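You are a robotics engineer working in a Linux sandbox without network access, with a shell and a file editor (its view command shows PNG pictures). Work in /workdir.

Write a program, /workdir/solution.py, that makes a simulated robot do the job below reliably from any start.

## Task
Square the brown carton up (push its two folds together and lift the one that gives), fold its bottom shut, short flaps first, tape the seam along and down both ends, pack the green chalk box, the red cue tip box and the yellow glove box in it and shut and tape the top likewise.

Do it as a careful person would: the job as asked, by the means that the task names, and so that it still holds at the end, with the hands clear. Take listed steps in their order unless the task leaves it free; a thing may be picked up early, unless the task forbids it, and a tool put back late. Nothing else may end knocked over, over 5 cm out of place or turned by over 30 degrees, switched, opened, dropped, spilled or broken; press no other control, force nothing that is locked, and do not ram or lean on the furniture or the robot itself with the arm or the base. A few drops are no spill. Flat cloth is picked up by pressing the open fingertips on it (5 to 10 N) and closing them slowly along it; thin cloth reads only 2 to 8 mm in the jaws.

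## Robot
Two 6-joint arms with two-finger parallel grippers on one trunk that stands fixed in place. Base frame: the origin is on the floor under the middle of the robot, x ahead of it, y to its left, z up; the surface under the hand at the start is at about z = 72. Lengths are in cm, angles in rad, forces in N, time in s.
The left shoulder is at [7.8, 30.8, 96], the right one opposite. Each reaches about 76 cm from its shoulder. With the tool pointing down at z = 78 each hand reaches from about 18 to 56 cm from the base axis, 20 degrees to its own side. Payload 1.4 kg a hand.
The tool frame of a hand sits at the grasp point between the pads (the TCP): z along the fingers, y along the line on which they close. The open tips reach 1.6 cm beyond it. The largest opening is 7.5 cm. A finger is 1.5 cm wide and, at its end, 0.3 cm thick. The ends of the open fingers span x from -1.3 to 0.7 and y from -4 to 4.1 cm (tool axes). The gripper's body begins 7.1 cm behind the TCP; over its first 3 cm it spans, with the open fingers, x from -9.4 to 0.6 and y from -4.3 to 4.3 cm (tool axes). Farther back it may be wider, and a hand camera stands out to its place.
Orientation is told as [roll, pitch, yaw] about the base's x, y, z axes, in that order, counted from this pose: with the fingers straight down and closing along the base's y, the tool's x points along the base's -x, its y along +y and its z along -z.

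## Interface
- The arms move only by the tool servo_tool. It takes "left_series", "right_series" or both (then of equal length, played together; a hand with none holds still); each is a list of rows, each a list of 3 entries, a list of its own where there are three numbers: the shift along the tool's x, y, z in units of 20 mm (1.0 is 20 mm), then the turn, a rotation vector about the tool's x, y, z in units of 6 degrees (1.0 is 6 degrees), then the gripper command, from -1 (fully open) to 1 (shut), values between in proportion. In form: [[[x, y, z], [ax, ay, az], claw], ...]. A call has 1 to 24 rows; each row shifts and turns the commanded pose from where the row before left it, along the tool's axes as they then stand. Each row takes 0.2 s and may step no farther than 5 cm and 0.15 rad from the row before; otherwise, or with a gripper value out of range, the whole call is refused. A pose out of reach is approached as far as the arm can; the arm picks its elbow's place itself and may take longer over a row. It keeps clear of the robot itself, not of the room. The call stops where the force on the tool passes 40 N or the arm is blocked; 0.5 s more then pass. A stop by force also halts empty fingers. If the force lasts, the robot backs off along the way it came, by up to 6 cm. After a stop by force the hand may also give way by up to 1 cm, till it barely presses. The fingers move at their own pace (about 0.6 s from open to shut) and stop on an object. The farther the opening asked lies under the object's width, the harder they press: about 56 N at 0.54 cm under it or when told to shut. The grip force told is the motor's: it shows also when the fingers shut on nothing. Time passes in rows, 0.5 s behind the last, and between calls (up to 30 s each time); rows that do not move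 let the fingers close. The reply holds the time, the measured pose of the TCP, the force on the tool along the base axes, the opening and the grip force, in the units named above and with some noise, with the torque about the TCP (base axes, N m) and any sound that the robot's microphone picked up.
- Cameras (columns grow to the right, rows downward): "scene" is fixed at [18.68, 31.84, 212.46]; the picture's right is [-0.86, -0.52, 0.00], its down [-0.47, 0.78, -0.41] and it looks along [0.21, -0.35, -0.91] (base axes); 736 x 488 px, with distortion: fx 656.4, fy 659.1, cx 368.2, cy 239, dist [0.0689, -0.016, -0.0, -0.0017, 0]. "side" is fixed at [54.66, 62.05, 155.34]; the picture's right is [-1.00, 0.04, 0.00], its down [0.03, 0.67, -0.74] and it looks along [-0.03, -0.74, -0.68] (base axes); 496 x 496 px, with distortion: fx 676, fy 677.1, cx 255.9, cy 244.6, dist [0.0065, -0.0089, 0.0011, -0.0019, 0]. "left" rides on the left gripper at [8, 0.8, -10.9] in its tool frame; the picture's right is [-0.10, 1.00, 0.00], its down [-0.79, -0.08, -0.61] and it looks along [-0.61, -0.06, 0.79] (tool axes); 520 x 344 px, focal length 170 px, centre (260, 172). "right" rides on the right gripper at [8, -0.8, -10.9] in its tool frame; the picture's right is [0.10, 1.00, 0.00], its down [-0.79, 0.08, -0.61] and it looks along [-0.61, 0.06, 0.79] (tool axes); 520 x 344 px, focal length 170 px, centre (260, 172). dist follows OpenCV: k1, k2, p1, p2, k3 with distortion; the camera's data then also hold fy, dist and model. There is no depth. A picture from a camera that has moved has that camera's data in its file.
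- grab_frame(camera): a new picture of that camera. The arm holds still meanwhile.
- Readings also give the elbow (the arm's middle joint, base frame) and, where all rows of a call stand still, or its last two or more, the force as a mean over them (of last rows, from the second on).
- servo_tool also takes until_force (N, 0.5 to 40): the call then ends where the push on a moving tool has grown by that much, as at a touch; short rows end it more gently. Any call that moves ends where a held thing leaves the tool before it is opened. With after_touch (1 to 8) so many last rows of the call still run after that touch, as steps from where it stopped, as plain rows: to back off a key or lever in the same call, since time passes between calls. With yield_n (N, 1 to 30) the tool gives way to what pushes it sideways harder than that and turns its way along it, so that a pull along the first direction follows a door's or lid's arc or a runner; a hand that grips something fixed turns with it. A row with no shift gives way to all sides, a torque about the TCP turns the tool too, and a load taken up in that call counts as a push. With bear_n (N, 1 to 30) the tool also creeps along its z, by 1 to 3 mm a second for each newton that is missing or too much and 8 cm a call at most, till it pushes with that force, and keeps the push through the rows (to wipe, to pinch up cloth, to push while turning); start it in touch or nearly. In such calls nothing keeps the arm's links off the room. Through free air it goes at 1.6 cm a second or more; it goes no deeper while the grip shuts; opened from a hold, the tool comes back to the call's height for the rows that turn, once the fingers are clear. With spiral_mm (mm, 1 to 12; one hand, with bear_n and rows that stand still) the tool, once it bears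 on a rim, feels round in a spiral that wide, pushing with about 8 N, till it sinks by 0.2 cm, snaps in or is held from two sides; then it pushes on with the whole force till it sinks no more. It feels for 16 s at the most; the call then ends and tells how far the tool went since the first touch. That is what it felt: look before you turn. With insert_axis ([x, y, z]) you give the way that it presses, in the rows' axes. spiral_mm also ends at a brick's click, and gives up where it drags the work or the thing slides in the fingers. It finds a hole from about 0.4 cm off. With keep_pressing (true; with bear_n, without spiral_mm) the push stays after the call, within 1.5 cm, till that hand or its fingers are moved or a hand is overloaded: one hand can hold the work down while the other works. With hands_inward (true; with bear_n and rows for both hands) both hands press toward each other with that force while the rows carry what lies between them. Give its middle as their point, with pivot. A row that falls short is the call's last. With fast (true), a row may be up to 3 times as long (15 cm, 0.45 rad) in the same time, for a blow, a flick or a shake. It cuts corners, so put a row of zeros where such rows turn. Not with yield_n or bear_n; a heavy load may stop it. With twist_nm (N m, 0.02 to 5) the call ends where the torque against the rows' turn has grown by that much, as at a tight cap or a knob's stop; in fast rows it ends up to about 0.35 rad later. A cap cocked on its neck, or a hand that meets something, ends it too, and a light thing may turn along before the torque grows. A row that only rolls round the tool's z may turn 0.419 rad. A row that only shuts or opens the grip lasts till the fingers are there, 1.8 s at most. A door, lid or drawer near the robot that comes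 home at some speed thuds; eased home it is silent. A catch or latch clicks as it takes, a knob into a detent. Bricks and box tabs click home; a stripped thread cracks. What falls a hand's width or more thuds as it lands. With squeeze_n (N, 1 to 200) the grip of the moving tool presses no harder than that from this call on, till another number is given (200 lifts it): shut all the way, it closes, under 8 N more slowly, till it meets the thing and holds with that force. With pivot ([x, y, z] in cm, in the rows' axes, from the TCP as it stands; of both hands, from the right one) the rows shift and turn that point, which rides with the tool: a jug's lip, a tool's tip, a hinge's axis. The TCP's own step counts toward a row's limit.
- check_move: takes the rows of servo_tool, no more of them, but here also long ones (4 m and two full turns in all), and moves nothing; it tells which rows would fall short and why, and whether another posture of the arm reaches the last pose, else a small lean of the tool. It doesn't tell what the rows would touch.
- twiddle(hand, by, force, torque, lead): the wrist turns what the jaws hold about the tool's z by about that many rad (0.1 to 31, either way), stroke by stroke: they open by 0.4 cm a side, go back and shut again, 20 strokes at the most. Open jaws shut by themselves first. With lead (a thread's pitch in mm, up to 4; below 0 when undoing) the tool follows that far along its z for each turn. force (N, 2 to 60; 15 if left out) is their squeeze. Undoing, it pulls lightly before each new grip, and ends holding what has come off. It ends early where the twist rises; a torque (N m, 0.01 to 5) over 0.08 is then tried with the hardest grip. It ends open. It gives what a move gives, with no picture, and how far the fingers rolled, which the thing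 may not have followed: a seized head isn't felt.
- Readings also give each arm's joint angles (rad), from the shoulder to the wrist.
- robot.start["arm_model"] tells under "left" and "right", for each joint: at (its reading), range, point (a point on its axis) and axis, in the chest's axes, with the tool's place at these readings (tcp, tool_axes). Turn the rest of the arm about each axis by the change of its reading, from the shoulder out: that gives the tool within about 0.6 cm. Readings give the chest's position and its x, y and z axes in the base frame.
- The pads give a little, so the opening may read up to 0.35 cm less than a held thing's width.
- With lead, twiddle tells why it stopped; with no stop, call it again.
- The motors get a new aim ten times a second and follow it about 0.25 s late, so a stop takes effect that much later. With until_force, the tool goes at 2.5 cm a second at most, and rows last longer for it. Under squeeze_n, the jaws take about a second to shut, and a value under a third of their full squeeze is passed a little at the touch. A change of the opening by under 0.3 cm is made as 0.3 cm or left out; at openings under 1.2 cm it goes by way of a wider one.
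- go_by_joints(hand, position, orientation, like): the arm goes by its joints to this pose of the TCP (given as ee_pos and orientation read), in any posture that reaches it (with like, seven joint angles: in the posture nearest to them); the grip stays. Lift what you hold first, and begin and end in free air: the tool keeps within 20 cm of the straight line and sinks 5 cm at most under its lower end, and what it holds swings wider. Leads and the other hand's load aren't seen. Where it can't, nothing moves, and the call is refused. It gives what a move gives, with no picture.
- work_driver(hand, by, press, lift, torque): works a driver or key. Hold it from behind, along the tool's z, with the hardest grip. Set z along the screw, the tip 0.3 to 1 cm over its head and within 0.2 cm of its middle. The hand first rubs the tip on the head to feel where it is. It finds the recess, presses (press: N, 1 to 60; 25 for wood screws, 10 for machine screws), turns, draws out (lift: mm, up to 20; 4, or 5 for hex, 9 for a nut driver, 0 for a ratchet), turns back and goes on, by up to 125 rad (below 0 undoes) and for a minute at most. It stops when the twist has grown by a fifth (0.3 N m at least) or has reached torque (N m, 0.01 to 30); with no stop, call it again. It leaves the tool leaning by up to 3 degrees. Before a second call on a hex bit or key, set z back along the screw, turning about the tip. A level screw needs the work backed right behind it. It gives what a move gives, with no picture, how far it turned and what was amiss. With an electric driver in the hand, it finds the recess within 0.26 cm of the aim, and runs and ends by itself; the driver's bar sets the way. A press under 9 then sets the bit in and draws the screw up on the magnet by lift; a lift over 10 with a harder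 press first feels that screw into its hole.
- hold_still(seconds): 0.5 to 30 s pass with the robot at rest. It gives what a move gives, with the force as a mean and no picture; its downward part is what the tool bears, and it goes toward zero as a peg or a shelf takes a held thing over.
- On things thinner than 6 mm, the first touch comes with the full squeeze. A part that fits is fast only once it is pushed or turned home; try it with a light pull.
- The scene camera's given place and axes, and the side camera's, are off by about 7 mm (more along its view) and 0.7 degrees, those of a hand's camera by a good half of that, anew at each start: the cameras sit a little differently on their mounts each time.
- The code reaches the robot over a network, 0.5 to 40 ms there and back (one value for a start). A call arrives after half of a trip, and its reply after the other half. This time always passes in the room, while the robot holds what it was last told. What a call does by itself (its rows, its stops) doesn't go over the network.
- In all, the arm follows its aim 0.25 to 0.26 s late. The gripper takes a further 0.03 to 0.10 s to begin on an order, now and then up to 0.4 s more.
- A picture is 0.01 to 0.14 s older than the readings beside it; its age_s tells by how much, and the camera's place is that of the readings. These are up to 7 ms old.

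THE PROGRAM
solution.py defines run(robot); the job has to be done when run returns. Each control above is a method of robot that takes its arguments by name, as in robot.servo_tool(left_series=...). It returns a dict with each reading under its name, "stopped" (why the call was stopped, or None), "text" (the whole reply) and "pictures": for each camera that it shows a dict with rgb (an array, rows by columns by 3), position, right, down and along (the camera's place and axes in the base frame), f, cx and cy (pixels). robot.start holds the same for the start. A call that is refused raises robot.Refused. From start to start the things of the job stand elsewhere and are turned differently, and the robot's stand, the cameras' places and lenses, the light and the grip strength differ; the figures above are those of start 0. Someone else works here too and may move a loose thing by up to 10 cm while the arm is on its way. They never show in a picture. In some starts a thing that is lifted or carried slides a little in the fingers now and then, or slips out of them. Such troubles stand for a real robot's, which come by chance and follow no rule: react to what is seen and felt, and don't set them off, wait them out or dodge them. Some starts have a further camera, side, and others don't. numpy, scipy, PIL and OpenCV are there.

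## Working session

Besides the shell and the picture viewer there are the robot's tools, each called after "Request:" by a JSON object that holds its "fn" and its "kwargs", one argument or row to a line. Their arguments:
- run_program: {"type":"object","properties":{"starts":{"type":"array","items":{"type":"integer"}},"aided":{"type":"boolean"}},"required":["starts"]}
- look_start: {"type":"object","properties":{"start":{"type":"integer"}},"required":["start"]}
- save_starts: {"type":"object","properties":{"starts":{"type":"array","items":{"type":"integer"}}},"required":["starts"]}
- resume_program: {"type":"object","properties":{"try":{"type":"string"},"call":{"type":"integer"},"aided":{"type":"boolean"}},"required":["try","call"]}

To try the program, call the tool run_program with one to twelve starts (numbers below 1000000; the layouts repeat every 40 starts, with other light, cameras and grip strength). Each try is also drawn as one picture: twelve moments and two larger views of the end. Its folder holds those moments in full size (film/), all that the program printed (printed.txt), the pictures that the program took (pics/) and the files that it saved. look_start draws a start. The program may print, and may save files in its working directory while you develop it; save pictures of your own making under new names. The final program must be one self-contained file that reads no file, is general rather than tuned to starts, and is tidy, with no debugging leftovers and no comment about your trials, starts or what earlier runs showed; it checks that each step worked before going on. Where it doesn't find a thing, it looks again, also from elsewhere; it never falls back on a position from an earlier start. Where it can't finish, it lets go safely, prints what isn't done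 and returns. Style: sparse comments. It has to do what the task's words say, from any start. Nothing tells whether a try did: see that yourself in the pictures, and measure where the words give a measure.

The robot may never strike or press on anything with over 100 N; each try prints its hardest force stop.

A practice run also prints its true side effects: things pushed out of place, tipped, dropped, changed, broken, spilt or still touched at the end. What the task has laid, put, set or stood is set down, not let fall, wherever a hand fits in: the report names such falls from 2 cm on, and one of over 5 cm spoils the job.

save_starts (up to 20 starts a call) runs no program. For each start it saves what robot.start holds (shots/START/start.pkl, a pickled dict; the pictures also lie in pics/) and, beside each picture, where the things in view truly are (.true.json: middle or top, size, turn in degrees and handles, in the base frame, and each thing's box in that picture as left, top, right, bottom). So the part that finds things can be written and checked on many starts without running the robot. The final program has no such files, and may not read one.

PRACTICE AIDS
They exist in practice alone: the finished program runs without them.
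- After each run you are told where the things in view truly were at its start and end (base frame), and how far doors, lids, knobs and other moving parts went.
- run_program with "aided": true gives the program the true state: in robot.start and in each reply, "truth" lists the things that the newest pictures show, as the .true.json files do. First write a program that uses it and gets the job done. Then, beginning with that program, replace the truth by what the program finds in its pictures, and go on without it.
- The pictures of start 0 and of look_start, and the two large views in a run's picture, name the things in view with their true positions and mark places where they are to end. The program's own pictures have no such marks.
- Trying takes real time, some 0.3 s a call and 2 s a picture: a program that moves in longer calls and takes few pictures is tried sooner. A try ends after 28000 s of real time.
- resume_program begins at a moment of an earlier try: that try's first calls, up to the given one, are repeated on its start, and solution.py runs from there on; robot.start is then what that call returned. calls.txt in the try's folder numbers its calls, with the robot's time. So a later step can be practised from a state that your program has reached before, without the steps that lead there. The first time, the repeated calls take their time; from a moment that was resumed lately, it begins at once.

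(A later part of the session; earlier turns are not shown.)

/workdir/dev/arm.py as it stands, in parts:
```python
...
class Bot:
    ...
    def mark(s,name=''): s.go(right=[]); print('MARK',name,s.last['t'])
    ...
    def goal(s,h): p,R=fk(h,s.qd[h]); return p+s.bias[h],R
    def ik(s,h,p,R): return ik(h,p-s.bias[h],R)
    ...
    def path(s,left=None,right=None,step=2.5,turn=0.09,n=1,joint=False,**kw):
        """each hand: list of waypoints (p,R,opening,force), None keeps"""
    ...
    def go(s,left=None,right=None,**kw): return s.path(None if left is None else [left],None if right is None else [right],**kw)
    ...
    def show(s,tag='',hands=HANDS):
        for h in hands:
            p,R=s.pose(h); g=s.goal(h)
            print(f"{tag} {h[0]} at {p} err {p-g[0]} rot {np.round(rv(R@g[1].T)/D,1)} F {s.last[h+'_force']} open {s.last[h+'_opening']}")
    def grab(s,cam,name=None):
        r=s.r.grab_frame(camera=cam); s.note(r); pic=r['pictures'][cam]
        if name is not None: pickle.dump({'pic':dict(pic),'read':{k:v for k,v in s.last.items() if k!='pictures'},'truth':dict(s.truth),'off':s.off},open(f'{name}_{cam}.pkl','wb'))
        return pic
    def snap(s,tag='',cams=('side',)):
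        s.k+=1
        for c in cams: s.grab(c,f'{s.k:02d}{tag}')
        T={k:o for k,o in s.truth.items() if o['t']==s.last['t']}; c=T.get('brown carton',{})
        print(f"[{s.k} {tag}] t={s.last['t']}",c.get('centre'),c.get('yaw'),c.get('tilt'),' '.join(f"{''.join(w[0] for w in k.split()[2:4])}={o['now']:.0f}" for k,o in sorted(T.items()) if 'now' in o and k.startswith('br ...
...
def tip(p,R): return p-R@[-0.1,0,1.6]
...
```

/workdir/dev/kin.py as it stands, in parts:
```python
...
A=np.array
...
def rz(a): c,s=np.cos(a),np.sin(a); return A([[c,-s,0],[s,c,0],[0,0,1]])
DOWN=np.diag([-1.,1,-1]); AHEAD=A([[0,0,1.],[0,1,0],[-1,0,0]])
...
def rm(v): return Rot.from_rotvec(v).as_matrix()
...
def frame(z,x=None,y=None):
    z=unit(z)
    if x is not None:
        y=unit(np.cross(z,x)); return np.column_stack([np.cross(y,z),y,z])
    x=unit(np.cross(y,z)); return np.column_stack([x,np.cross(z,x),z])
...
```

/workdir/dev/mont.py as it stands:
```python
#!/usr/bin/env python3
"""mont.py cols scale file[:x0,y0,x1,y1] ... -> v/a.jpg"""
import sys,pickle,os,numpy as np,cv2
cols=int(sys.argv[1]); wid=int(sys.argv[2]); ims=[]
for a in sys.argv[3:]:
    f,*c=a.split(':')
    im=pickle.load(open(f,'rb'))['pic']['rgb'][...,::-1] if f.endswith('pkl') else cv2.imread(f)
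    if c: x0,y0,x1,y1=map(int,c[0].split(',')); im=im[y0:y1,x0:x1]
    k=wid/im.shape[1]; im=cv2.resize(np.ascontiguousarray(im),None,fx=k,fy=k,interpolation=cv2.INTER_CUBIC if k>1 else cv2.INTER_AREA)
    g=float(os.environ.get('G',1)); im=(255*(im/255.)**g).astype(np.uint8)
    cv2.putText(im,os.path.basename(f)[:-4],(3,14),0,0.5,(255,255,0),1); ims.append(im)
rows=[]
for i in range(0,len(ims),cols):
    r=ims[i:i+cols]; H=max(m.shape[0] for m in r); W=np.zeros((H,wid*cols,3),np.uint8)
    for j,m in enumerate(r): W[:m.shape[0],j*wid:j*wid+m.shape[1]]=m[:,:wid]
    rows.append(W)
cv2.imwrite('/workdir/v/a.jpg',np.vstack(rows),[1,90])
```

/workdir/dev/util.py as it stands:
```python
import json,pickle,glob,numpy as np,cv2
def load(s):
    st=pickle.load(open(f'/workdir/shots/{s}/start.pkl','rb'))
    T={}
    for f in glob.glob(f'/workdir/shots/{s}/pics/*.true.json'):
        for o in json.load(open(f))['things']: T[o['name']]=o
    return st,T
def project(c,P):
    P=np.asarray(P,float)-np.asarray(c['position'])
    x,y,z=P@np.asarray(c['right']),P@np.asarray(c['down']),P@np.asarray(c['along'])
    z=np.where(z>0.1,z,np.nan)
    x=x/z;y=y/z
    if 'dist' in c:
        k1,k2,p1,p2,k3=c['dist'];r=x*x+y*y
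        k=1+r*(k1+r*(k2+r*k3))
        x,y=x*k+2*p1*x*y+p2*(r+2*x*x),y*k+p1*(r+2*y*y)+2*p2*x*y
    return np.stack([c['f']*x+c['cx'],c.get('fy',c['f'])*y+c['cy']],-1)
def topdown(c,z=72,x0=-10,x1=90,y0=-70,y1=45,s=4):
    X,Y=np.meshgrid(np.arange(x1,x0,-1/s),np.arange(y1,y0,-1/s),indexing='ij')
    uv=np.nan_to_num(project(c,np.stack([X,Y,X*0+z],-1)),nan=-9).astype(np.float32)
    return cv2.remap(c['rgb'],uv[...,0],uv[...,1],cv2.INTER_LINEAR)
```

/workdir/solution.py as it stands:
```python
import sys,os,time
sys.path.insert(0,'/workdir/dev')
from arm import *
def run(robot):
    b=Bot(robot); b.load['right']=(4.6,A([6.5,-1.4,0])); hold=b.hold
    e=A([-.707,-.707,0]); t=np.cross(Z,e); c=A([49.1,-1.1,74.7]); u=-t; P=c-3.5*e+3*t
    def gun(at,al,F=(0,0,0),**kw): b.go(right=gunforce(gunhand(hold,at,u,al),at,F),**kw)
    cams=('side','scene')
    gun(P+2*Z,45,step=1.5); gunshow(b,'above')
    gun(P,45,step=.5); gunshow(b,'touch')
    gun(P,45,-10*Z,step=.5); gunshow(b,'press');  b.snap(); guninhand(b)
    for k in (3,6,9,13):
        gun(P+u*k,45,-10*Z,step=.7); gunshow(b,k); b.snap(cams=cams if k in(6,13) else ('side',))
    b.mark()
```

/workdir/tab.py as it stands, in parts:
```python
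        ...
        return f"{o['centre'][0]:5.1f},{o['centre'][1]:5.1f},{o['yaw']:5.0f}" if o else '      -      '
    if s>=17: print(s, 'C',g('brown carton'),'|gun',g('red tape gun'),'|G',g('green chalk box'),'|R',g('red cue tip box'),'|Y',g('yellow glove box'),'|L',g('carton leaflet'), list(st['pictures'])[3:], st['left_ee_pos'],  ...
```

View /workdir/v/a.jpg

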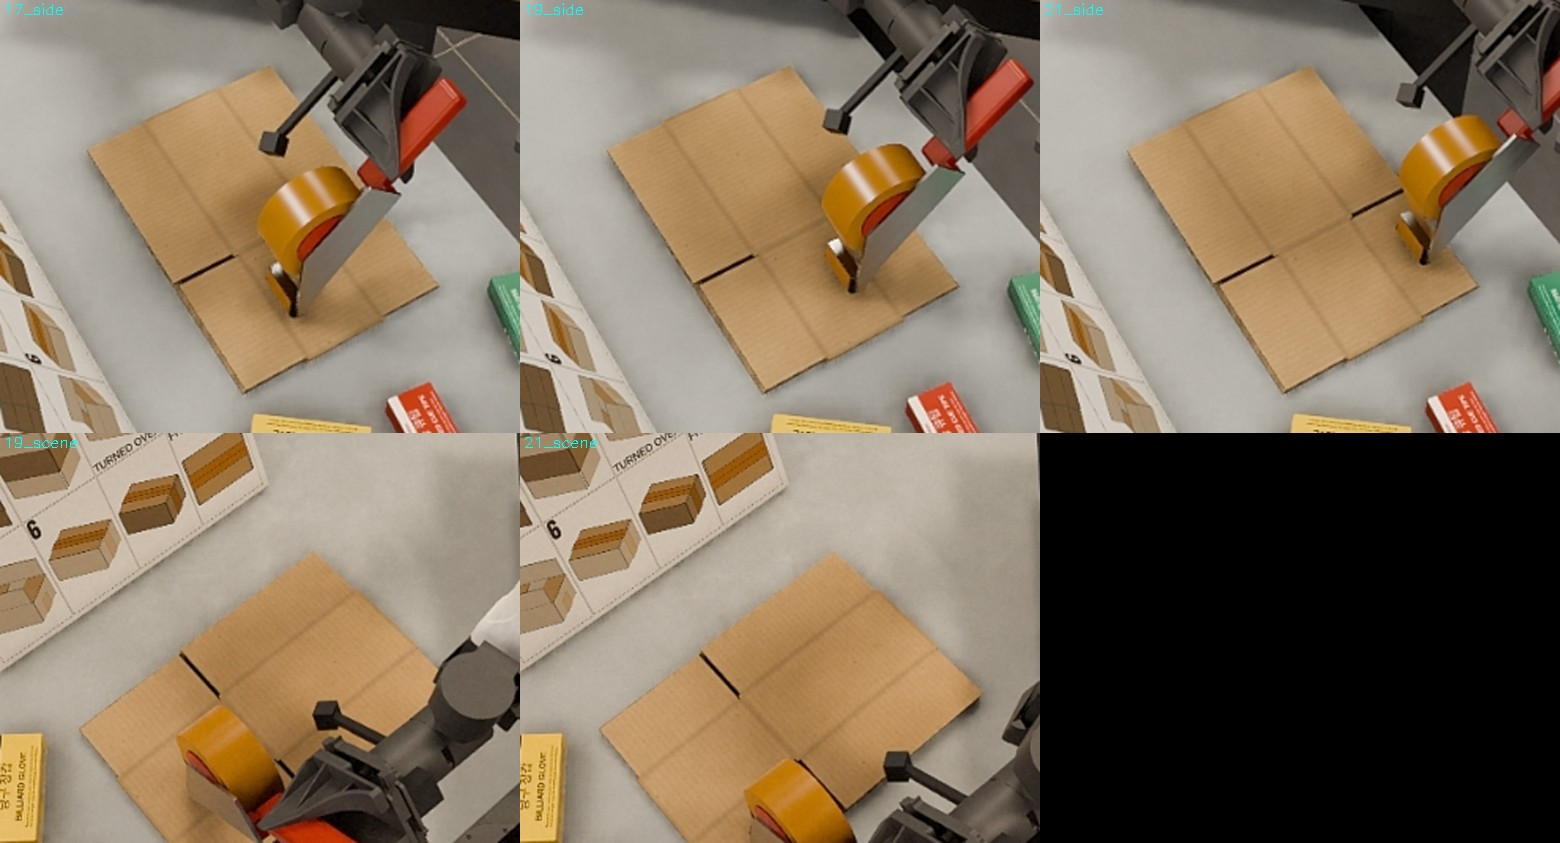

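```bash
cd /workdir
cat runs/017_start2/solution.py; echo ------; cat runs/019_start2/solution.py; echo -----; cat runs/021_start2/solution.py; cat runs/021_start2/printed.txt | tail -12; tail -3 runs/021_start2/calls.txt
```

```text
import sys,os,time
sys.path.insert(0,'/workdir/dev')
from arm import *
def run(robot):
    b=Bot(robot)
    c=A([49.1,-1.1,72.]); e=rz(-135*D)@[1,0,0]; t=np.cross(Z,e)
    RL=frame(-Z+0.6*e+0.7*t,x=-t+.15*e); RR=frame(-Z-0.15*e,x=-t)
    far=c-11*e+.4*Z; near=c+26.2*e+.5*Z
    b.goq(left=(tip(far-2*e+2*Z,RL),RL,0),right=(tip(near+2*e+2*Z,RR),RR,0))
    b.touch(up=.3); 
    b.go(left=[b.goal('left')[0]+1.8*e-.1*Z],right=[tip(near,RR)],step=.5);  print(b.low('left'),b.low('right'))
    b.go(left=[None,None,None,5*e-3*Z],right=[None,None,None,-5*e]); b.show('at');print(b.low('left'),b.low('right')); b.snap(cams=('side','right','left'))
    b.mark()
    b.go(left=[None,None,None,21*e-3*Z],right=[None,None,None,-21*e]); b.show('at'); b.snap()
    p=b.goal('right')[0]
    for a in (1,2,3,4,6):
        b.go(right=[p+a*Z],step=.7); b.show(a); b.snap()
        if b.truth['brown carton left wall']['now']>8 or b.last['stopped']: break
    b.mark()
------
import sys,os,time
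sys.path.insert(0,'/workdir/dev')
from arm import *
def run(robot):
    b=Bot(robot)
    c=A([49.3,-1.0,72.]); e=rz(-135*D)@[1,0,0]; t=np.cross(Z,e)
    RR=frame(-Z-0.15*e,x=-t); B=c+11*e+.4*Z
    def arc(a,r=15,dn=1.6): return tip(B+r*(e*np.cos(a*D)+Z*np.sin(a*D))+.3*e-dn*Z,RR)
    for a,F in ((18,13),(28,8),(45,5),(60,4),(75,3),(90,2)):
        b.go(right=[arc(a),None,None,-F*e],left=[None,None,None,F*e-3*Z],step=1.5); b.show(a); b.snap()
    b.mark()
    for a in (80,70,60):
        b.go(right=[arc(a),None,None,0*e],step=1.5); b.show(a,['right']); b.snap()
-----
import sys,os,time
sys.path.insert(0,'/workdir/dev')
from arm import *
def run(robot):
    b=Bot(robot)
    c=A([49.5,-1.0,72.]); e=rz(-135*D)@[1,0,0]; t=np.cross(Z,e)
    B=c+11*e+.4*Z; R=frame(-Z-0.15*e,x=-t)
    def arc(a): return [tip(B+15*(e*np.cos(a*D)+Z*np.sin(a*D))+.3*e-1.8*Z,R),R]
    def back(a0):
        for a in range(a0-20,20,-20):
            b.path(right=[arc(x)+[None,0*e] for x in (a+10,a)],step=1.); b.snap(f'back{a}')
            if b.truth['brown carton left wall']['now']>a+6: break
        return a
    a=back(90); robot.hold_still(seconds=10); b.go(right=[]); b.snap('later')
    for top,wait in ((90,30),(100,0)):
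        b.path(right=[arc(x)+[None,-(8 if x<40 else 3)*e] for x in range(a,top+1,10)],step=1); b.snap(f'at{top}')
        if wait: robot.hold_still(seconds=wait)
        a=back(top)
[12 back70] t=27.8 [49.5, -0.9, 72.4] -135.0 1 bb=0 bt=0 bw=112 fb=0 ft=0 lb=0 lt=-0 lw=68 rb=-0 rt=-0 rw=68
[13 back50] t=29.6 [49.5, -0.9, 72.2] -135.0 0 bb=0 bt=0 bw=132 fb=0 ft=0 lb=0 lt=-0 lw=48 rb=-0 rt=-0 rw=48
[14 back30] t=31.3 [49.5, -0.9, 72.2] -135.0 0 bb=0 bt=0 bw=145 fb=0 lb=0 lt=-0 lw=35 rb=-0 rt=-0 rw=35
[15 later] t=42.6 [49.5, -0.9, 72.2] -135.0 0 bb=0 bt=0 bw=145 fb=0 lb=0 lt=0 lw=35 rb=-0 rt=-0 rw=35
[16 at90] t=48.7 [49.4, -1.0, 72.8] -135.0 2 bb=0 bt=0 bw=88 fb=0 ft=0 lb=0 lt=0 lw=92 rb=-0 rt=-0 rw=92
[17 back70] t=81.1 [49.4, -0.9, 72.3] -135.0 1 bb=0 bt=0 bw=111 fb=0 ft=0 lb=0 lt=0 lw=69 rb=-0 rt=-0 rw=69
[18 back50] t=82.9 [49.3, -0.9, 72.2] -135.0 0 bb=0 bt=0 bw=131 fb=0 ft=0 lb=0 lt=0 lw=49 rb=-0 rt=-0 rw=49
[19 back30] t=84.7 [49.4, -0.9, 72.2] -135.0 0 bb=0 bw=137 fb=0 ft=0 lb=0 lt=0 lw=43 rb=-0 rt=-0 rw=43
[20 at100] t=91.4 [48.7, -1.6, 72.6] -134.0 0 bb=0 bt=0 bw=80 fb=0 ft=0 lb=0 lt=0 lw=100 rb=-0 rt=-0 rw=100
[21 back80] t=93.1 [49.1, -0.8, 72.2] -135.0 0 bb=0 bt=0 bw=100 fb=0 ft=0 lb=0 lt=0 lw=80 rb=-0 rt=-0 rw=80
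[22 back60] t=94.9 [49.1, -0.8, 72.2] -135.0 0 bb=0 bt=0 bw=120 fb=0 ft=0 lb=0 lt=0 lw=60 rb=-0 rt=-0 rw=60
[23 back40] t=96.7 [49.1, -0.8, 72.2] -135.0 0 bb=0 bt=0 bw=135 fb=0 ft=0 lb=0 lt=0 lw=45 rb=-0 rt=-0 rw=45
57 94.9 s grab_frame
58 96.7 s servo_tool
59 96.7 s grab_frame
```

```bash
cd /workdir && cat > solution.py <<'E'
import sys,os,time
sys.path.insert(0,'/workdir/dev')
from arm import *
def run(robot):
    b=Bot(robot)
    c=A([49.5,-1.0,72.]); e=rz(-135*D)@[1,0,0]; t=np.cross(Z,e)
    B=c+11*e+.4*Z; R=frame(-Z-0.15*e,x=-t)
    def arc(a): return [tip(B+15*(e*np.cos(a*D)+Z*np.sin(a*D))+.3*e-1.8*Z,R),R]
    def wall(a,F):
        d=e*np.cos(a*D)+Z*np.sin(a*D); n=e*np.sin(a*D)-Z*np.cos(a*D)
        return [tip(B+13*d+.5*n,R),R,None,-F*n]
    def lw(): return b.truth['brown carton left wall']['now']
    b.path(right=[arc(x)+[None,0*e] for x in range(80,29,-10)],left=[[None,None,None,0*e]],step=1.5); b.snap('rest')
    RL=frame(-Z+t,x=e); P=c+1*e-11.2*t+.4*Z
    p=b.goal('left')[0]
    b.path(left=[[p-2*e+1*Z],[p-4*e-10*t+6*Z],[tip(P-6*t+5*Z,RL),RL],[tip(P+.8*Z,RL)]])
    b.go(left=[tip(P,RL),RL,None,-10*Z],step=.5); b.show('hold',['left']); b.snap(cams=('side','left'))
    b.path(right=[arc(x)+[None,-3*e] for x in range(40,81,10)],step=1.5); b.mark()
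    for top in (120,135,150):
        b.path(right=[wall(x,3) for x in range(90,top+1,5)],step=1.5); b.show(top); b.snap(f'at{top}')
        b.path(right=[wall(x,0) for x in range(top-5,74,-5)]+[arc(65),arc(55)][:2 if top==120 else 1],step=1.5); b.snap('rest')
    b.mark()
E
```

```text
(no output)
```

Request:
{"fn": "resume_program", "kwargs": {
  "try": "019_start2",
  "call": 31,
  "aided": true
}}

```text
start 2: the program ran to its end; ended at 61 s after 21 calls; force stops 0; side effects: parcel front bottom is still touched; picture: runs/030_start2/film.png
truly, at the start (base frame, cm): brown carton middle [49.1, -1.1, 72.2], turned -135.0 degrees; green chalk box middle [50.1, 25.5, 73.4], turned 30.0 degrees; brown carton inside top [46.0, 2.1, 79.8], turned -135.0 degrees; red cue tip box middle [65.9, 17.1, 73.5], turned -142.0 degrees; yellow glove box middle [70.9, 5.9, 73.7], turned -83.0 degrees; brown carton back bottom flap middle [32.3, -5.4, 73.1], turned to 0.0 degrees (shut 90.0, open 0.0); brown carton left bottom flap middle [45.6, 7.4, 72.8], turned to 0.0 degrees (shut 90.0, open 0.0); brown carton right bottom flap middle [30.1, -8.1, 72.4], turned to -0.0 degrees (shut 90.0, open 0.0); brown carton front bottom flap middle [42.9, 5.2, 72.2], turned to 0.0 degrees (shut 90.0, open 0.0); brown carton back wall middle [38.5, -11.7, 73.1], turned to 178.0 degrees (shut 90.0, open 0.0); red tape gun middle [19.7, -24.6, 74.9], turned -45.0 degrees; brown carton left wall middle [51.6, 1.4, 72.8], turned to 2.0 degrees (shut 90.0, open 0.0); brown carton back top flap middle [44.8, -17.9, 73.1], turned to 0.0 degrees (shut 90.0, open 0.0); brown carton front top flap middle [55.4, -7.3, 72.2], turned to 0.0 degrees (shut 90.0, open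 0.0); brown carton left top flap middle [57.6, -4.6, 72.8], turned to 0.0 degrees (shut 90.0, open 0.0)
truly, at the end (base frame, cm): brown carton middle [49.7, -1.1, 72.2], turned -135.0 degrees; green chalk box middle [50.1, 25.5, 73.4], turned 30.0 degrees; brown carton inside top [46.5, 2.0, 79.8], turned -135.0 degrees; red cue tip box middle [65.9, 17.1, 73.5], turned -142.0 degrees; yellow glove box middle [70.9, 5.9, 73.7], turned -83.0 degrees; brown carton front bottom flap middle [43.3, 5.1, 72.2], turned to -0.0 degrees (shut 90.0, open 0.0); brown carton right wall middle [41.4, -9.5, 79.8], turned to 85.4 degrees (shut 90.0, open 0.0); brown carton right bottom flap middle [35.3, -3.5, 79.8], turned to -0.0 degrees (shut 90.0, open 0.0); brown carton right top flap middle [47.4, -15.4, 79.8], turned to -0.0 degrees (shut 90.0, open 0.0); brown carton left bottom flap middle [51.1, 12.4, 79.9], turned to 0.0 degrees (shut 90.0, open 0.0); brown carton back bottom flap middle [42.5, 4.3, 87.5], turned to 0.0 degrees (shut 90.0, open 0.0); brown carton back wall middle [48.8, -1.9, 87.5], turned to 94.6 degrees (shut 90.0, open 0.0); brown carton left wall middle [57.1, 6.4, 79.9], turned to 85.4 degrees (shut 90.0, open 0.0); brown carton back top flap middle [55.1, -8.2, 87.5], turned to 0.0 degrees (shut 90.0, open 0.0); brown carton front top flap middle [56.0, -7.4, 72.2], turned to 0.0 degrees (shut 90.0, open 0.0); red tape gun middle [19.7, -24.6, 74.9], turned -45.0 degrees
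truly, parts that move: brown carton back bottom flap turns from 90 (shut) to 0 (open) degrees: 0 at the start, 0 to 0 on the way, 0 at the end; brown carton left bottom flap turns from 90 (shut) to 0 (open) degrees: 0 at the start, 0 to 0 on the way, 0 at the end; brown carton right bottom flap turns from 90 (shut) to 0 (open) degrees: -0 at the start, -0 to -0 on the way, -0 at the end; brown carton front bottom flap turns from 90 (shut) to 0 (open) degrees: 0 at the start, 0 to 0.2 on the way, -0 at the end; brown carton back wall turns from 90 (shut) to 0 (open) degrees: 178 at the start, 45 to 178 on the way, 94.6 at the end; brown carton left wall turns from 90 (shut) to 0 (open) degrees: 2 at the start, 2 to 135 on the way, 85.4 at the end; brown carton back top flap turns from 90 (shut) to 0 (open) degrees: 0 at the start, 0 to 0 on the way, 0 at the end; brown carton front top flap turns from 90 (shut) to 0 (open) degrees: 0 at the start, 0 to 0 on the way, 0 at the end
state /workdir/state/26.1_56.84_41.35_-8.87.pkl 0.01999999999999602
[12 rest] t=29.2 [49.4, -1.0, 72.2] -135.0 0 bb=0 bt=0 bw=145 fb=0 ft=0 lb=0 lt=-0 lw=35 rb=-0 rt=-0 rw=35
UNREACHABLE left [57.42  9.52 74.74] [ 0.19  1.58  0.24  1.08  0.86 -0.21] -0.008743799803689
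hold l at [39.44  7.2  73.36] err [-0.57  0.26 -0.17] rot [ 0.9  0.6 -0. ] F [-4.9, 4.4, 17.7] open 0.0
[13 ] t=36.3 [49.5, -1.1, 72.2] -135.0 0 bb=0 bt=0 bw=145 fb=-0 ft=0 lb=0 lw=35 rb=-0 rt=-0 rw=35
MARK  39.7
120 l at [39.55  7.16 73.38] err [-0.46  0.22 -0.16] rot [0.6 0.7 0.1] F [-5.3, 4.3, 15.2] open 0.0
120 r at [46.31 -4.42 85.56] err [0.54 0.16 0.07] rot [ 0.8 -1.6 -0.5] F [-9.8, -6.0, -0.8] open 0.0
[14 at120] t=41.9 [49.6, -1.1, 72.2] -135.0 0 bb=0 bt=0 bw=58 fb=-0 ft=0 lb=0 lt=0 lw=122 rb=-0 rt=-0 rw=122
[15 rest] t=45.3 [49.6, -1.1, 72.2] -135.0 0 bb=0 bt=0 bw=120 fb=-0 ft=0 lb=0 lw=60 rb=-0 rt=-0 rw=60
135 l at [39.56  7.14 73.38] err [-0.45  0.2  -0.16] rot [0.6 0.7 0.1] F [-3.6, 4.3, 15.9] open 0.0
135 r at [48.15 -2.54 83.96] err [0.42 0.08 0.43] rot [ 0.7 -1.3 -0.2] F [-10.0, -7.6, 2.2] open 0.0
[16 at135] t=48.9 [49.6, -1.1, 72.2] -135.0 0 bb=0 bt=0 bw=45 fb=-0 ft=0 lb=0 lt=0 lw=135 rb=-0 rt=-0 rw=135
[17 rest] t=52.4 [49.6, -1.1, 72.2] -135.0 0 bb=0 bt=0 bw=103 fb=-0 ft=0 lb=0 lw=77 rb=-0 rt=-0 rw=77
150 l at [39.59  7.14 73.38] err [-0.42  0.2  -0.16] rot [0.6 0.7 0.1] F [-4.0, 4.1, 15.2] open 0.0
150 r at [48.42 -2.38 83.9 ] err [-0.85 -1.29  2.98] rot [-1.1  1.7 -0.4] F [-12.3, -10.8, 12.5] open 0.0
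[18 at150] t=56.4 [49.7, -1.1, 72.2] -135.0 0 bb=0 bt=0 bw=45 fb=-0 ft=0 lb=0 lt=0 lw=135 rb=-0 rt=-0 rw=135
[19 rest] t=60.6 [49.7, -1.1, 72.2] -135.0 0 bb=0 bt=0 bw=94 fb=-0 ft=0 lb=0 lw=86 rb=-0 rt=-0 rw=86
MARK  61.3
```

```bash
cd /workdir && R=runs/030_start2; cat $R/printed.txt; G=0.8 python3 dev/mont.py 4 390 $R/*_side.pkl
```

```text
state /workdir/state/26.1_56.84_41.35_-8.87.pkl 0.01999999999999602
[12 rest] t=29.2 [49.4, -1.0, 72.2] -135.0 0 bb=0 bt=0 bw=145 fb=0 ft=0 lb=0 lt=-0 lw=35 rb=-0 rt=-0 rw=35
UNREACHABLE left [57.42  9.52 74.74] [ 0.19  1.58  0.24  1.08  0.86 -0.21] -0.008743799803689
hold l at [39.44  7.2  73.36] err [-0.57  0.26 -0.17] rot [ 0.9  0.6 -0. ] F [-4.9, 4.4, 17.7] open 0.0
[13 ] t=36.3 [49.5, -1.1, 72.2] -135.0 0 bb=0 bt=0 bw=145 fb=-0 ft=0 lb=0 lw=35 rb=-0 rt=-0 rw=35
MARK  39.7
120 l at [39.55  7.16 73.38] err [-0.46  0.22 -0.16] rot [0.6 0.7 0.1] F [-5.3, 4.3, 15.2] open 0.0
120 r at [46.31 -4.42 85.56] err [0.54 0.16 0.07] rot [ 0.8 -1.6 -0.5] F [-9.8, -6.0, -0.8] open 0.0
[14 at120] t=41.9 [49.6, -1.1, 72.2] -135.0 0 bb=0 bt=0 bw=58 fb=-0 ft=0 lb=0 lt=0 lw=122 rb=-0 rt=-0 rw=122
[15 rest] t=45.3 [49.6, -1.1, 72.2] -135.0 0 bb=0 bt=0 bw=120 fb=-0 ft=0 lb=0 lw=60 rb=-0 rt=-0 rw=60
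135 l at [39.56  7.14 73.38] err [-0.45  0.2  -0.16] rot [0.6 0.7 0.1] F [-3.6, 4.3, 15.9] open 0.0
135 r at [48.15 -2.54 83.96] err [0.42 0.08 0.43] rot [ 0.7 -1.3 -0.2] F [-10.0, -7.6, 2.2] open 0.0
[16 at135] t=48.9 [49.6, -1.1, 72.2] -135.0 0 bb=0 bt=0 bw=45 fb=-0 ft=0 lb=0 lt=0 lw=135 rb=-0 rt=-0 rw=135
[17 rest] t=52.4 [49.6, -1.1, 72.2] -135.0 0 bb=0 bt=0 bw=103 fb=-0 ft=0 lb=0 lw=77 rb=-0 rt=-0 rw=77
150 l at [39.59  7.14 73.38] err [-0.42  0.2  -0.16] rot [0.6 0.7 0.1] F [-4.0, 4.1, 15.2] open 0.0
150 r at [48.42 -2.38 83.9 ] err [-0.85 -1.29  2.98] rot [-1.1  1.7 -0.4] F [-12.3, -10.8, 12.5] open 0.0
[18 at150] t=56.4 [49.7, -1.1, 72.2] -135.0 0 bb=0 bt=0 bw=45 fb=-0 ft=0 lb=0 lt=0 lw=135 rb=-0 rt=-0 rw=135
[19 rest] t=60.6 [49.7, -1.1, 72.2] -135.0 0 bb=0 bt=0 bw=94 fb=-0 ft=0 lb=0 lw=86 rb=-0 rt=-0 rw=86
MARK  61.3
```

View /workdir/v/a.jpg

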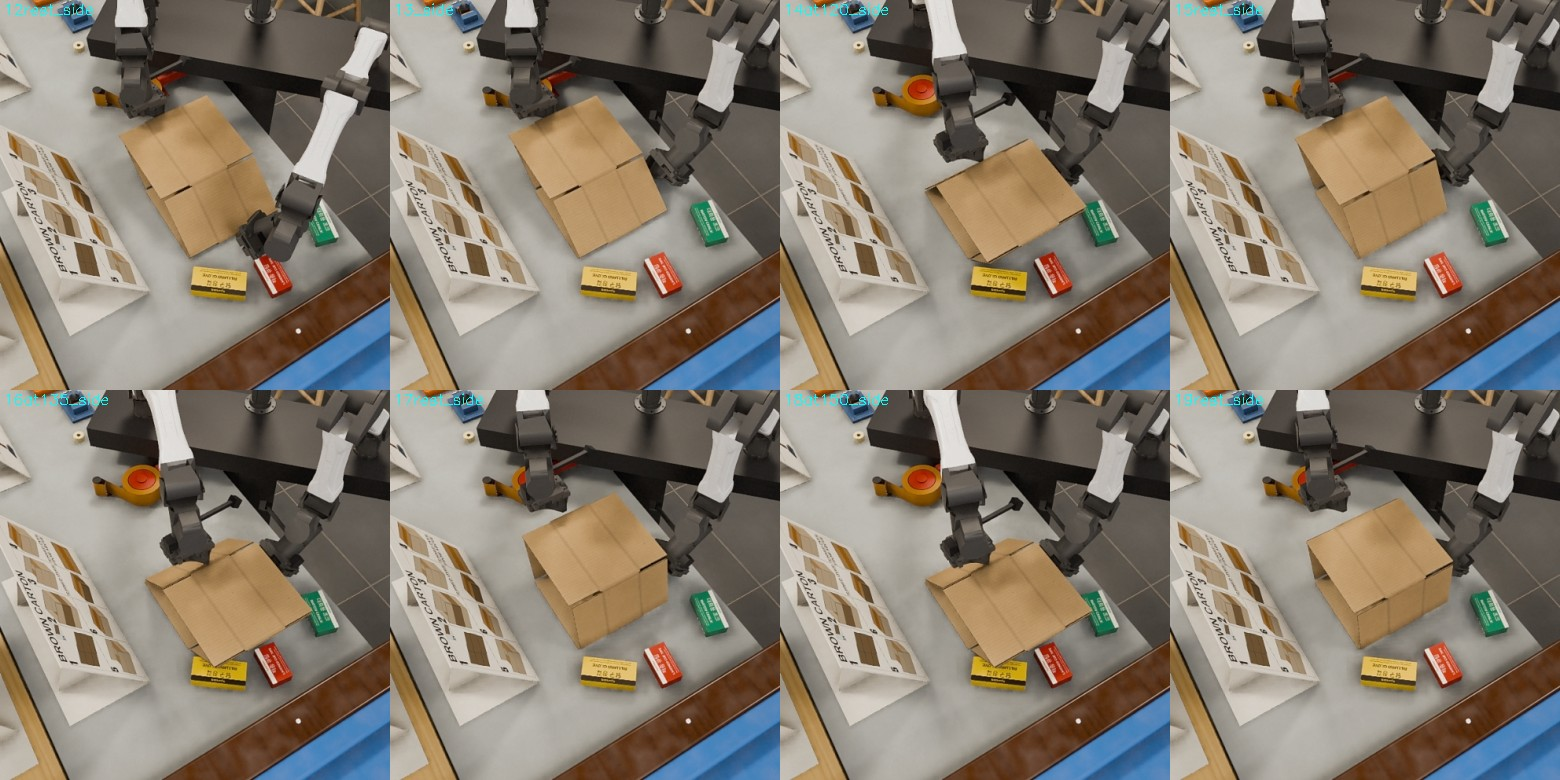

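```bash
cd /workdir
tail -2 runs/030_start2/calls.txt
python3 - <<'E'
import sys; sys.path.insert(0,'dev')
from util import *
from kin import *
D=np.pi/180
S=2.6; ims=[]
for s in range(40):
    st,T=load(s)
    im=topdown(st['pictures']['scene'],x0=0,x1=90,y0=-72,y1=36,s=S)[...,::-1].copy()
    def px(p): return (int((36-p[1])*S),int((90-p[0])*S))
    c=A(T['brown carton']['centre']); e=rz(T['brown carton']['yaw']*D)@[1,0,0]; t=np.cross([0,0,1],e)
    m=c+7.5*e
    cv2.circle(im,px(m),3,(0,0,255),-1); cv2.putText(im,str(s),(3,14),0,.5,(255,255,0),1)
    for r in (45,55): cv2.circle(im,px((6,30)),int(r*S),(0,255,0),1); 
    cv2.circle(im,px((6,-30)),int(35*S),(255,128,0),1)
    ims.append(im)
    L=T.get('carton leaflet')
    if L: n=rz((L['yaw']+90)*D)@[1,0,0]; print(s,m[:2].round(0),T['brown carton']['yaw'],L['centre'],L['yaw'],L['size'],round((A(L['centre'])-m)@n,1),end=' | ' if s%2==0 else '\n')
cv2.imwrite('v/a.jpg',np.vstack([np.hstack(ims[i:i+6]) for i in range(0,24,6)]),[1,88])
E
```

```text
51 60.6 s grab_frame
52 61.3 s servo_tool
0 [ 44. -26.] -154.0 [72.9, -39.4, 85.3] -140.0 [42.0, 19.3, 26.5] 29.3 | 1 [ 42. -25.] -119.0 [61.0, -54.1, 85.3] -150.0 [42.0, 19.3, 26.5] 34.5
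3 [ 39. -21.] -128.0 [55.9, -42.1, 85.3] -136.0 [42.0, 19.3, 26.5] 27.3
4 [ 40. -17.] -171.0 [62.3, -40.7, 85.3] -140.0 [42.0, 19.3, 26.5] 32.6 | 5 [ 32. -17.] -145.0 [56.7, -29.1, 85.3] -137.0 [42.0, 19.3, 26.5] 25.7
6 [ 32. -20.] -162.0 [62.0, -42.8, 85.3] -130.0 [42.0, 19.3, 26.5] 38.0 | 8 [ 33. -17.] -150.0 [52.5, -45.0, 85.3] -137.0 [42.0, 19.3, 26.5] 33.9 | 9 [ 30. -16.] -118.0 [56.7, -34.4, 85.3] -142.0 [42.0, 19.3, 26.5] 30.7
10 [ 46. -19.] -128.0 [75.8, -37.8, 85.3] -136.0 [42.0, 19.3, 26.5] 34.4 | 11 [ 37. -21.] -135.0 [60.7, -44.5, 85.3] -135.0 [42.0, 19.3, 26.5] 33.9
12 [ 46. -30.] -129.0 [65.7, -44.1, 85.3] -126.0 [42.0, 19.3, 26.5] 24.0 | 13 [30. -6.] -145.0 [50.0, -39.2, 85.3] -136.0 [42.0, 19.3, 26.5] 37.6
14 [ 32. -18.] -143.0 [43.7, -42.6, 85.3] -143.0 [42.0, 19.3, 26.5] 27.1 | 15 [ 26. -22.] -162.0 [56.5, -49.7, 85.3] -133.0 [42.0, 19.3, 26.5] 41.4Traceback (most recent call last):
  File "<stdin>", line 10, in <module>
KeyError: 'brown carton'
```

View /workdir/v/a.jpg

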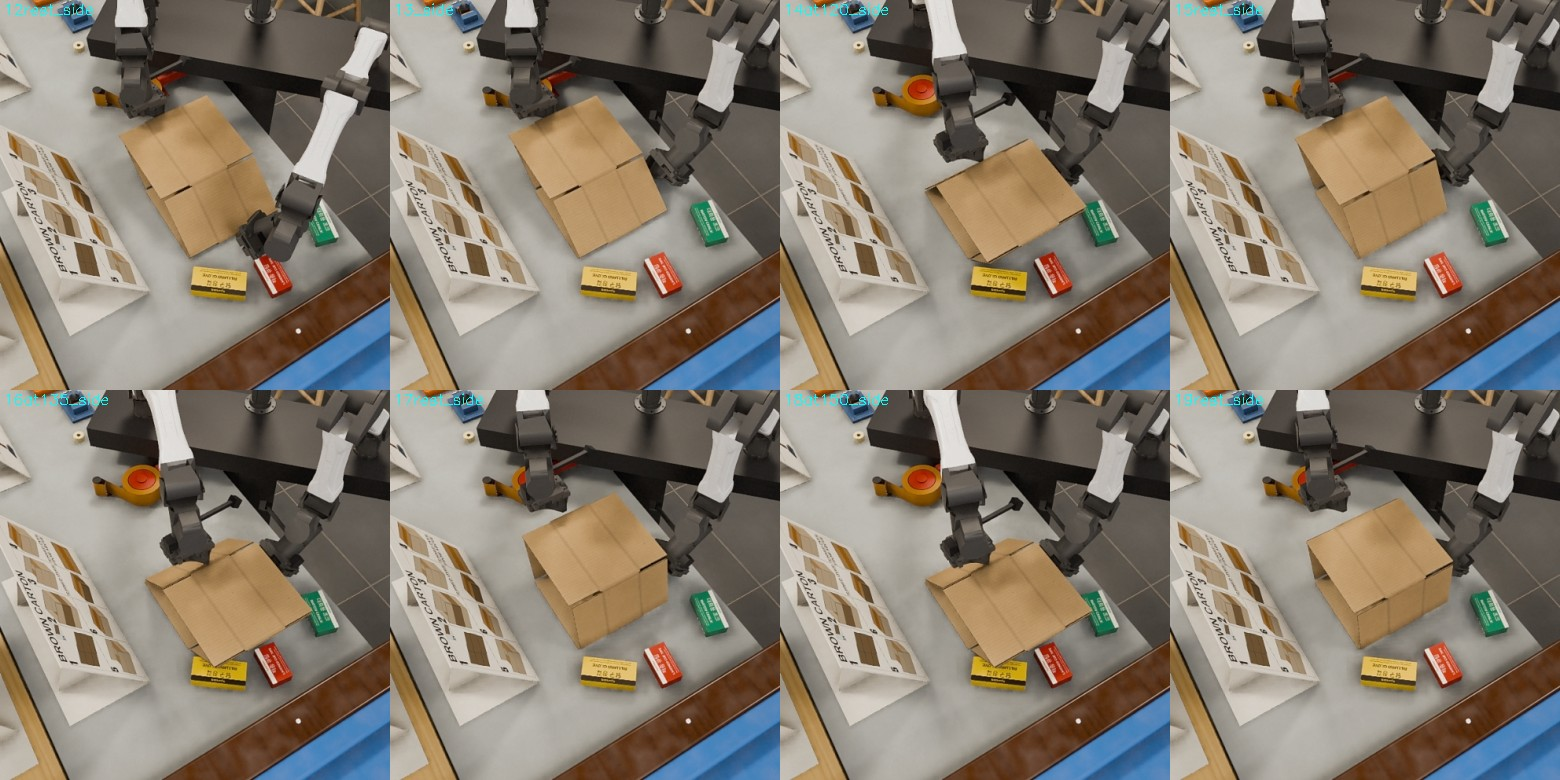

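```bash
cd /workdir && cat >> dev/util.py <<'E'
def flat(T):
    """front-wall centre, e, t of the flat carton from truth"""
    Z=np.array([0,0,1.])
    if 'brown carton' in T:
        y=np.radians(T['brown carton']['yaw']); e=np.array([np.cos(y),np.sin(y),0]); c=np.array(T['brown carton']['centre'])
    else:
        w=T['brown carton back wall']; e=np.array(w['pivot'])-w['centre']; e[2]=0; e/=np.linalg.norm(e); c=np.array(w['centre'])-15*e
    c=c.astype(float); c[2]=72
    return c,e,np.cross(Z,e)
E
python3 - <<'E'
import sys; sys.path.insert(0,'dev')
from util import *
from kin import *
D=np.pi/180
S=2.1; ims=[]
for s in range(40):
    st,T=load(s)
    im=topdown(st['pictures']['scene'],x0=0,x1=90,y0=-70,y1=36,s=S)[...,::-1].copy()
    def px(p): return (int((36-p[1])*S),int((90-p[0])*S))
    c,e,t=flat(T)
    m=c+7.5*e
    cv2.circle(im,px(m),3,(0,0,255),-1); cv2.putText(im,str(s),(3,14),0,.5,(255,255,0),1)
    for r in (55,): cv2.circle(im,px((6,30)),int(r*S),(0,255,0),1); 
    cv2.circle(im,px((6,-30)),int(35*S),(255,128,0),1)
    ims.append(im)
ims+=[ims[0]*0]*2
cv2.imwrite('v/a.jpg',np.vstack([np.hstack(ims[i:i+7]) for i in range(0,42,7)]),[1,88])
E
```

```text
(no output)
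```

View /workdir/v/a.jpg

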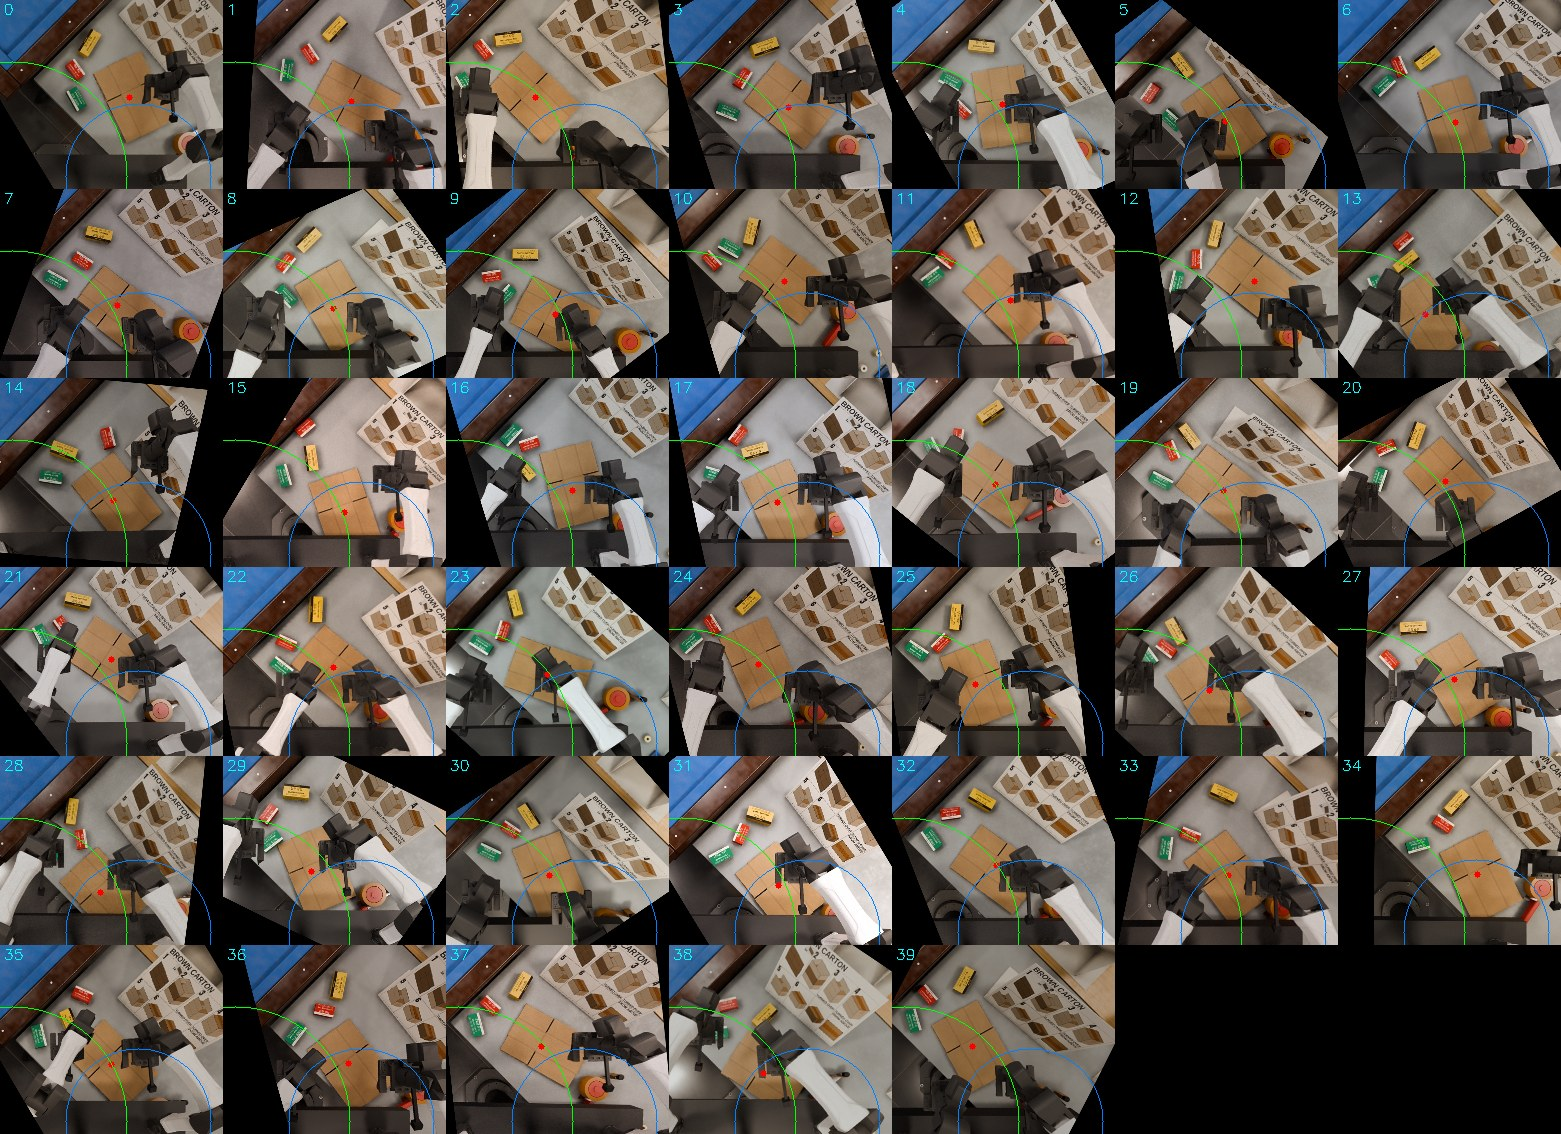

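```bash
cd /workdir && cat > solution.py <<'E'
import sys,os,time
sys.path.insert(0,'/workdir/dev')
from arm import *
def run(robot):
    b=Bot(robot)
    c=A([49.7,-1.1,72.]); e=rz(-135*D)@[1,0,0]; t=np.cross(Z,e)
    p=b.goal('left')[0]
    b.path(left=[[p+1*Z,None,None,0*Z],[p-5*t+4*Z],[A([34,22,98]),DOWN]],right=[[b.goal('right')[0]+6*Z+2*e]])
    M=c+7.7*Z; R=frame(t-Z,x=t+Z); P=c+10.8*e-9.6*t+7*Z
    b.path(right=[[P-8*R[:,2]+3*e+4*Z,R,5],[P-8*R[:,2]],[P]]); b.show('pinch',['right']); b.snap(cams=('side','right'))
    b.go(right=[None,None,0],n=7,squeeze_n=25); b.show('shut',['right']); b.snap(cams=('side','right'))
    def hand(m,a,yaw): Q=rz(yaw*D)@rm(e*a*D); return [m+Q@(P-M),Q@R]
    print(rm(e*-90*D)@t)
    M1=A([43,-7,84.6])
    W=[hand(M+3*Z,0,0),hand(M+7*Z+2*e,-22,0),hand(M+10*Z+4*e,-45,-10),hand(M1+6*Z,-68,-30),hand(M1+5*Z,-90,-60),hand(M1+1*Z,-90,-60)]
    for w in W:
        b.go(right=w,step=1.5); print(b.ik('right',*w)[1]); b.snap()
    b.go(right=hand(M1-.2*Z,-90,-60),step=.5); b.show('down',['right']); b.snap()
    b.go(right=[None,None,3],n=4,squeeze_n=200); p,R=b.goal('right'); b.go(right=[p-7*R[:,2]]); b.snap(cams=('side','right','scene'))
    print(b.truth['brown carton'],b.truth['brown carton inside'])
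    b.mark()
E
```

```text
(no output)
```

Request:
{"fn": "resume_program", "kwargs": {
  "try": "030_start2",
  "call": 52,
  "aided": true
}}

```text
start 2: the program crashed; ended at 67 s after 2 calls; force stops 0; side effects: none; picture: runs/031_start2/film.png
truly, at the start (base frame, cm): brown carton middle [49.1, -1.1, 72.2], turned -135.0 degrees; green chalk box middle [50.1, 25.5, 73.4], turned 30.0 degrees; brown carton inside top [46.0, 2.1, 79.8], turned -135.0 degrees; red cue tip box middle [65.9, 17.1, 73.5], turned -142.0 degrees; yellow glove box middle [70.9, 5.9, 73.7], turned -83.0 degrees; brown carton back bottom flap middle [32.3, -5.4, 73.1], turned to 0.0 degrees (shut 90.0, open 0.0); brown carton left bottom flap middle [45.6, 7.4, 72.8], turned to 0.0 degrees (shut 90.0, open 0.0); brown carton right bottom flap middle [30.1, -8.1, 72.4], turned to -0.0 degrees (shut 90.0, open 0.0); brown carton front bottom flap middle [42.9, 5.2, 72.2], turned to 0.0 degrees (shut 90.0, open 0.0); brown carton back wall middle [38.5, -11.7, 73.1], turned to 178.0 degrees (shut 90.0, open 0.0); red tape gun middle [19.7, -24.6, 74.9], turned -45.0 degrees; brown carton left wall middle [51.6, 1.4, 72.8], turned to 2.0 degrees (shut 90.0, open 0.0); brown carton back top flap middle [44.8, -17.9, 73.1], turned to 0.0 degrees (shut 90.0, open 0.0); brown carton front top flap middle [55.4, -7.3, 72.2], turned to 0.0 degrees (shut 90.0, open 0.0); brown carton left top flap middle [57.6, -4.6, 72.8], turned to 0.0 degrees (shut 90.0, open 0.0)
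truly, at the end (base frame, cm): brown carton middle [49.7, -1.1, 72.2], turned -135.0 degrees; green chalk box middle [50.1, 25.5, 73.4], turned 30.0 degrees; red cue tip box middle [65.9, 17.1, 73.5], turned -142.0 degrees; yellow glove box middle [70.9, 5.9, 73.7], turned -83.0 degrees; brown carton right wall middle [41.4, -9.5, 79.8], turned to 85.4 degrees (shut 90.0, open 0.0); brown carton right bottom flap middle [35.3, -3.5, 79.8], turned to -0.0 degrees (shut 90.0, open 0.0); brown carton right top flap middle [47.4, -15.4, 79.8], turned to -0.0 degrees (shut 90.0, open 0.0); brown carton back wall middle [48.8, -1.9, 87.5], turned to 94.6 degrees (shut 90.0, open 0.0); brown carton back bottom flap middle [42.5, 4.3, 87.5], turned to 0.0 degrees (shut 90.0, open 0.0); brown carton back top flap middle [55.1, -8.2, 87.5], turned to 0.0 degrees (shut 90.0, open 0.0); red tape gun middle [19.7, -24.6, 74.9], turned -45.0 degrees; brown carton left bottom flap middle [51.1, 12.4, 79.9], turned to 0.0 degrees (shut 90.0, open 0.0); brown carton front bottom flap middle [43.3, 5.1, 72.2], turned to -0.0 degrees (shut 90.0, open 0.0); brown carton front top flap middle [56.0, -7.4, 72.2], turned to 0.0 degrees (shut 90.0, open 0.0); brown carton left wall middle [57.1, 6.4, 79.9], turned to 85.4 degrees (shut 90.0, open 0.0); brown carton left top flap middle [63.1, 0.5, 79.9], turned to 0.0 degrees (shut 90.0, open 0.0)
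truly, parts that move: brown carton back bottom flap turns from 90 (shut) to 0 (open) degrees: 0 at the start, 0 to 0 on the way, 0 at the end; brown carton left bottom flap turns from 90 (shut) to 0 (open) degrees: 0 at the start, 0 to 0 on the way, 0 at the end; brown carton right bottom flap turns from 90 (shut) to 0 (open) degrees: -0 at the start, -0 to -0 on the way, -0 at the end; brown carton front bottom flap turns from 90 (shut) to 0 (open) degrees: 0 at the start, 0 to 0.2 on the way, -0 at the end; brown carton back wall turns from 90 (shut) to 0 (open) degrees: 178 at the start, 45 to 178 on the way, 94.6 at the end; brown carton left wall turns from 90 (shut) to 0 (open) degrees: 2 at the start, 2 to 135 on the way, 85.4 at the end; brown carton back top flap turns from 90 (shut) to 0 (open) degrees: 0 at the start, 0 to 0 on the way, 0 at the end; brown carton front top flap turns from 90 (shut) to 0 (open) degrees: 0 at the start, 0 to 0 on the way, 0 at the end
state /workdir/state/61.3_39.98_36.76_-13.47.pkl 0.01999999999999602
Traceback (most recent call last):
  File "solution.py", line 10, in run
    b.path(right=[[P-8*R[:,2]+3*e+4*Z,R,5],[P-8*R[:,2]],[P]]); b.show('pinch',['right']); b.snap(cams=('side','right'))
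    ~~~~~~^^^^^^^^^^^^^^^^^^^^^^^^^^^^^^^^^^^^^^^^^^^^^^^^^^^
  File "/workdir/dev/arm.py", line 78, in path
    return s.play(out,**kw)
           ~~~~~~^^^^^^^^^^
  File "/workdir/dev/arm.py", line 46, in play
    r=s.r.servo_tool(**{h+'_series':v for h,v in rows.items()},**kw); s.last.update(r); s.note(r)
Refused: row 18 steps farther than a row can; nothing moved
```

```bash
cd /workdir && R=runs/031_start2; G=0.8 python3 dev/mont.py 5 312 $R/*_side.pkl
```

```text
Traceback (most recent call last):
  File "/workdir/dev/mont.py", line 7, in <module>
    im=pickle.load(open(f,'rb'))['pic']['rgb'][...,::-1] if f.endswith('pkl') else cv2.imread(f)
                   ~~~~^^^^^^^^
FileNotFoundError: [Errno 2] No such file or directory: 'runs/031_start2/*_side.pkl'
```

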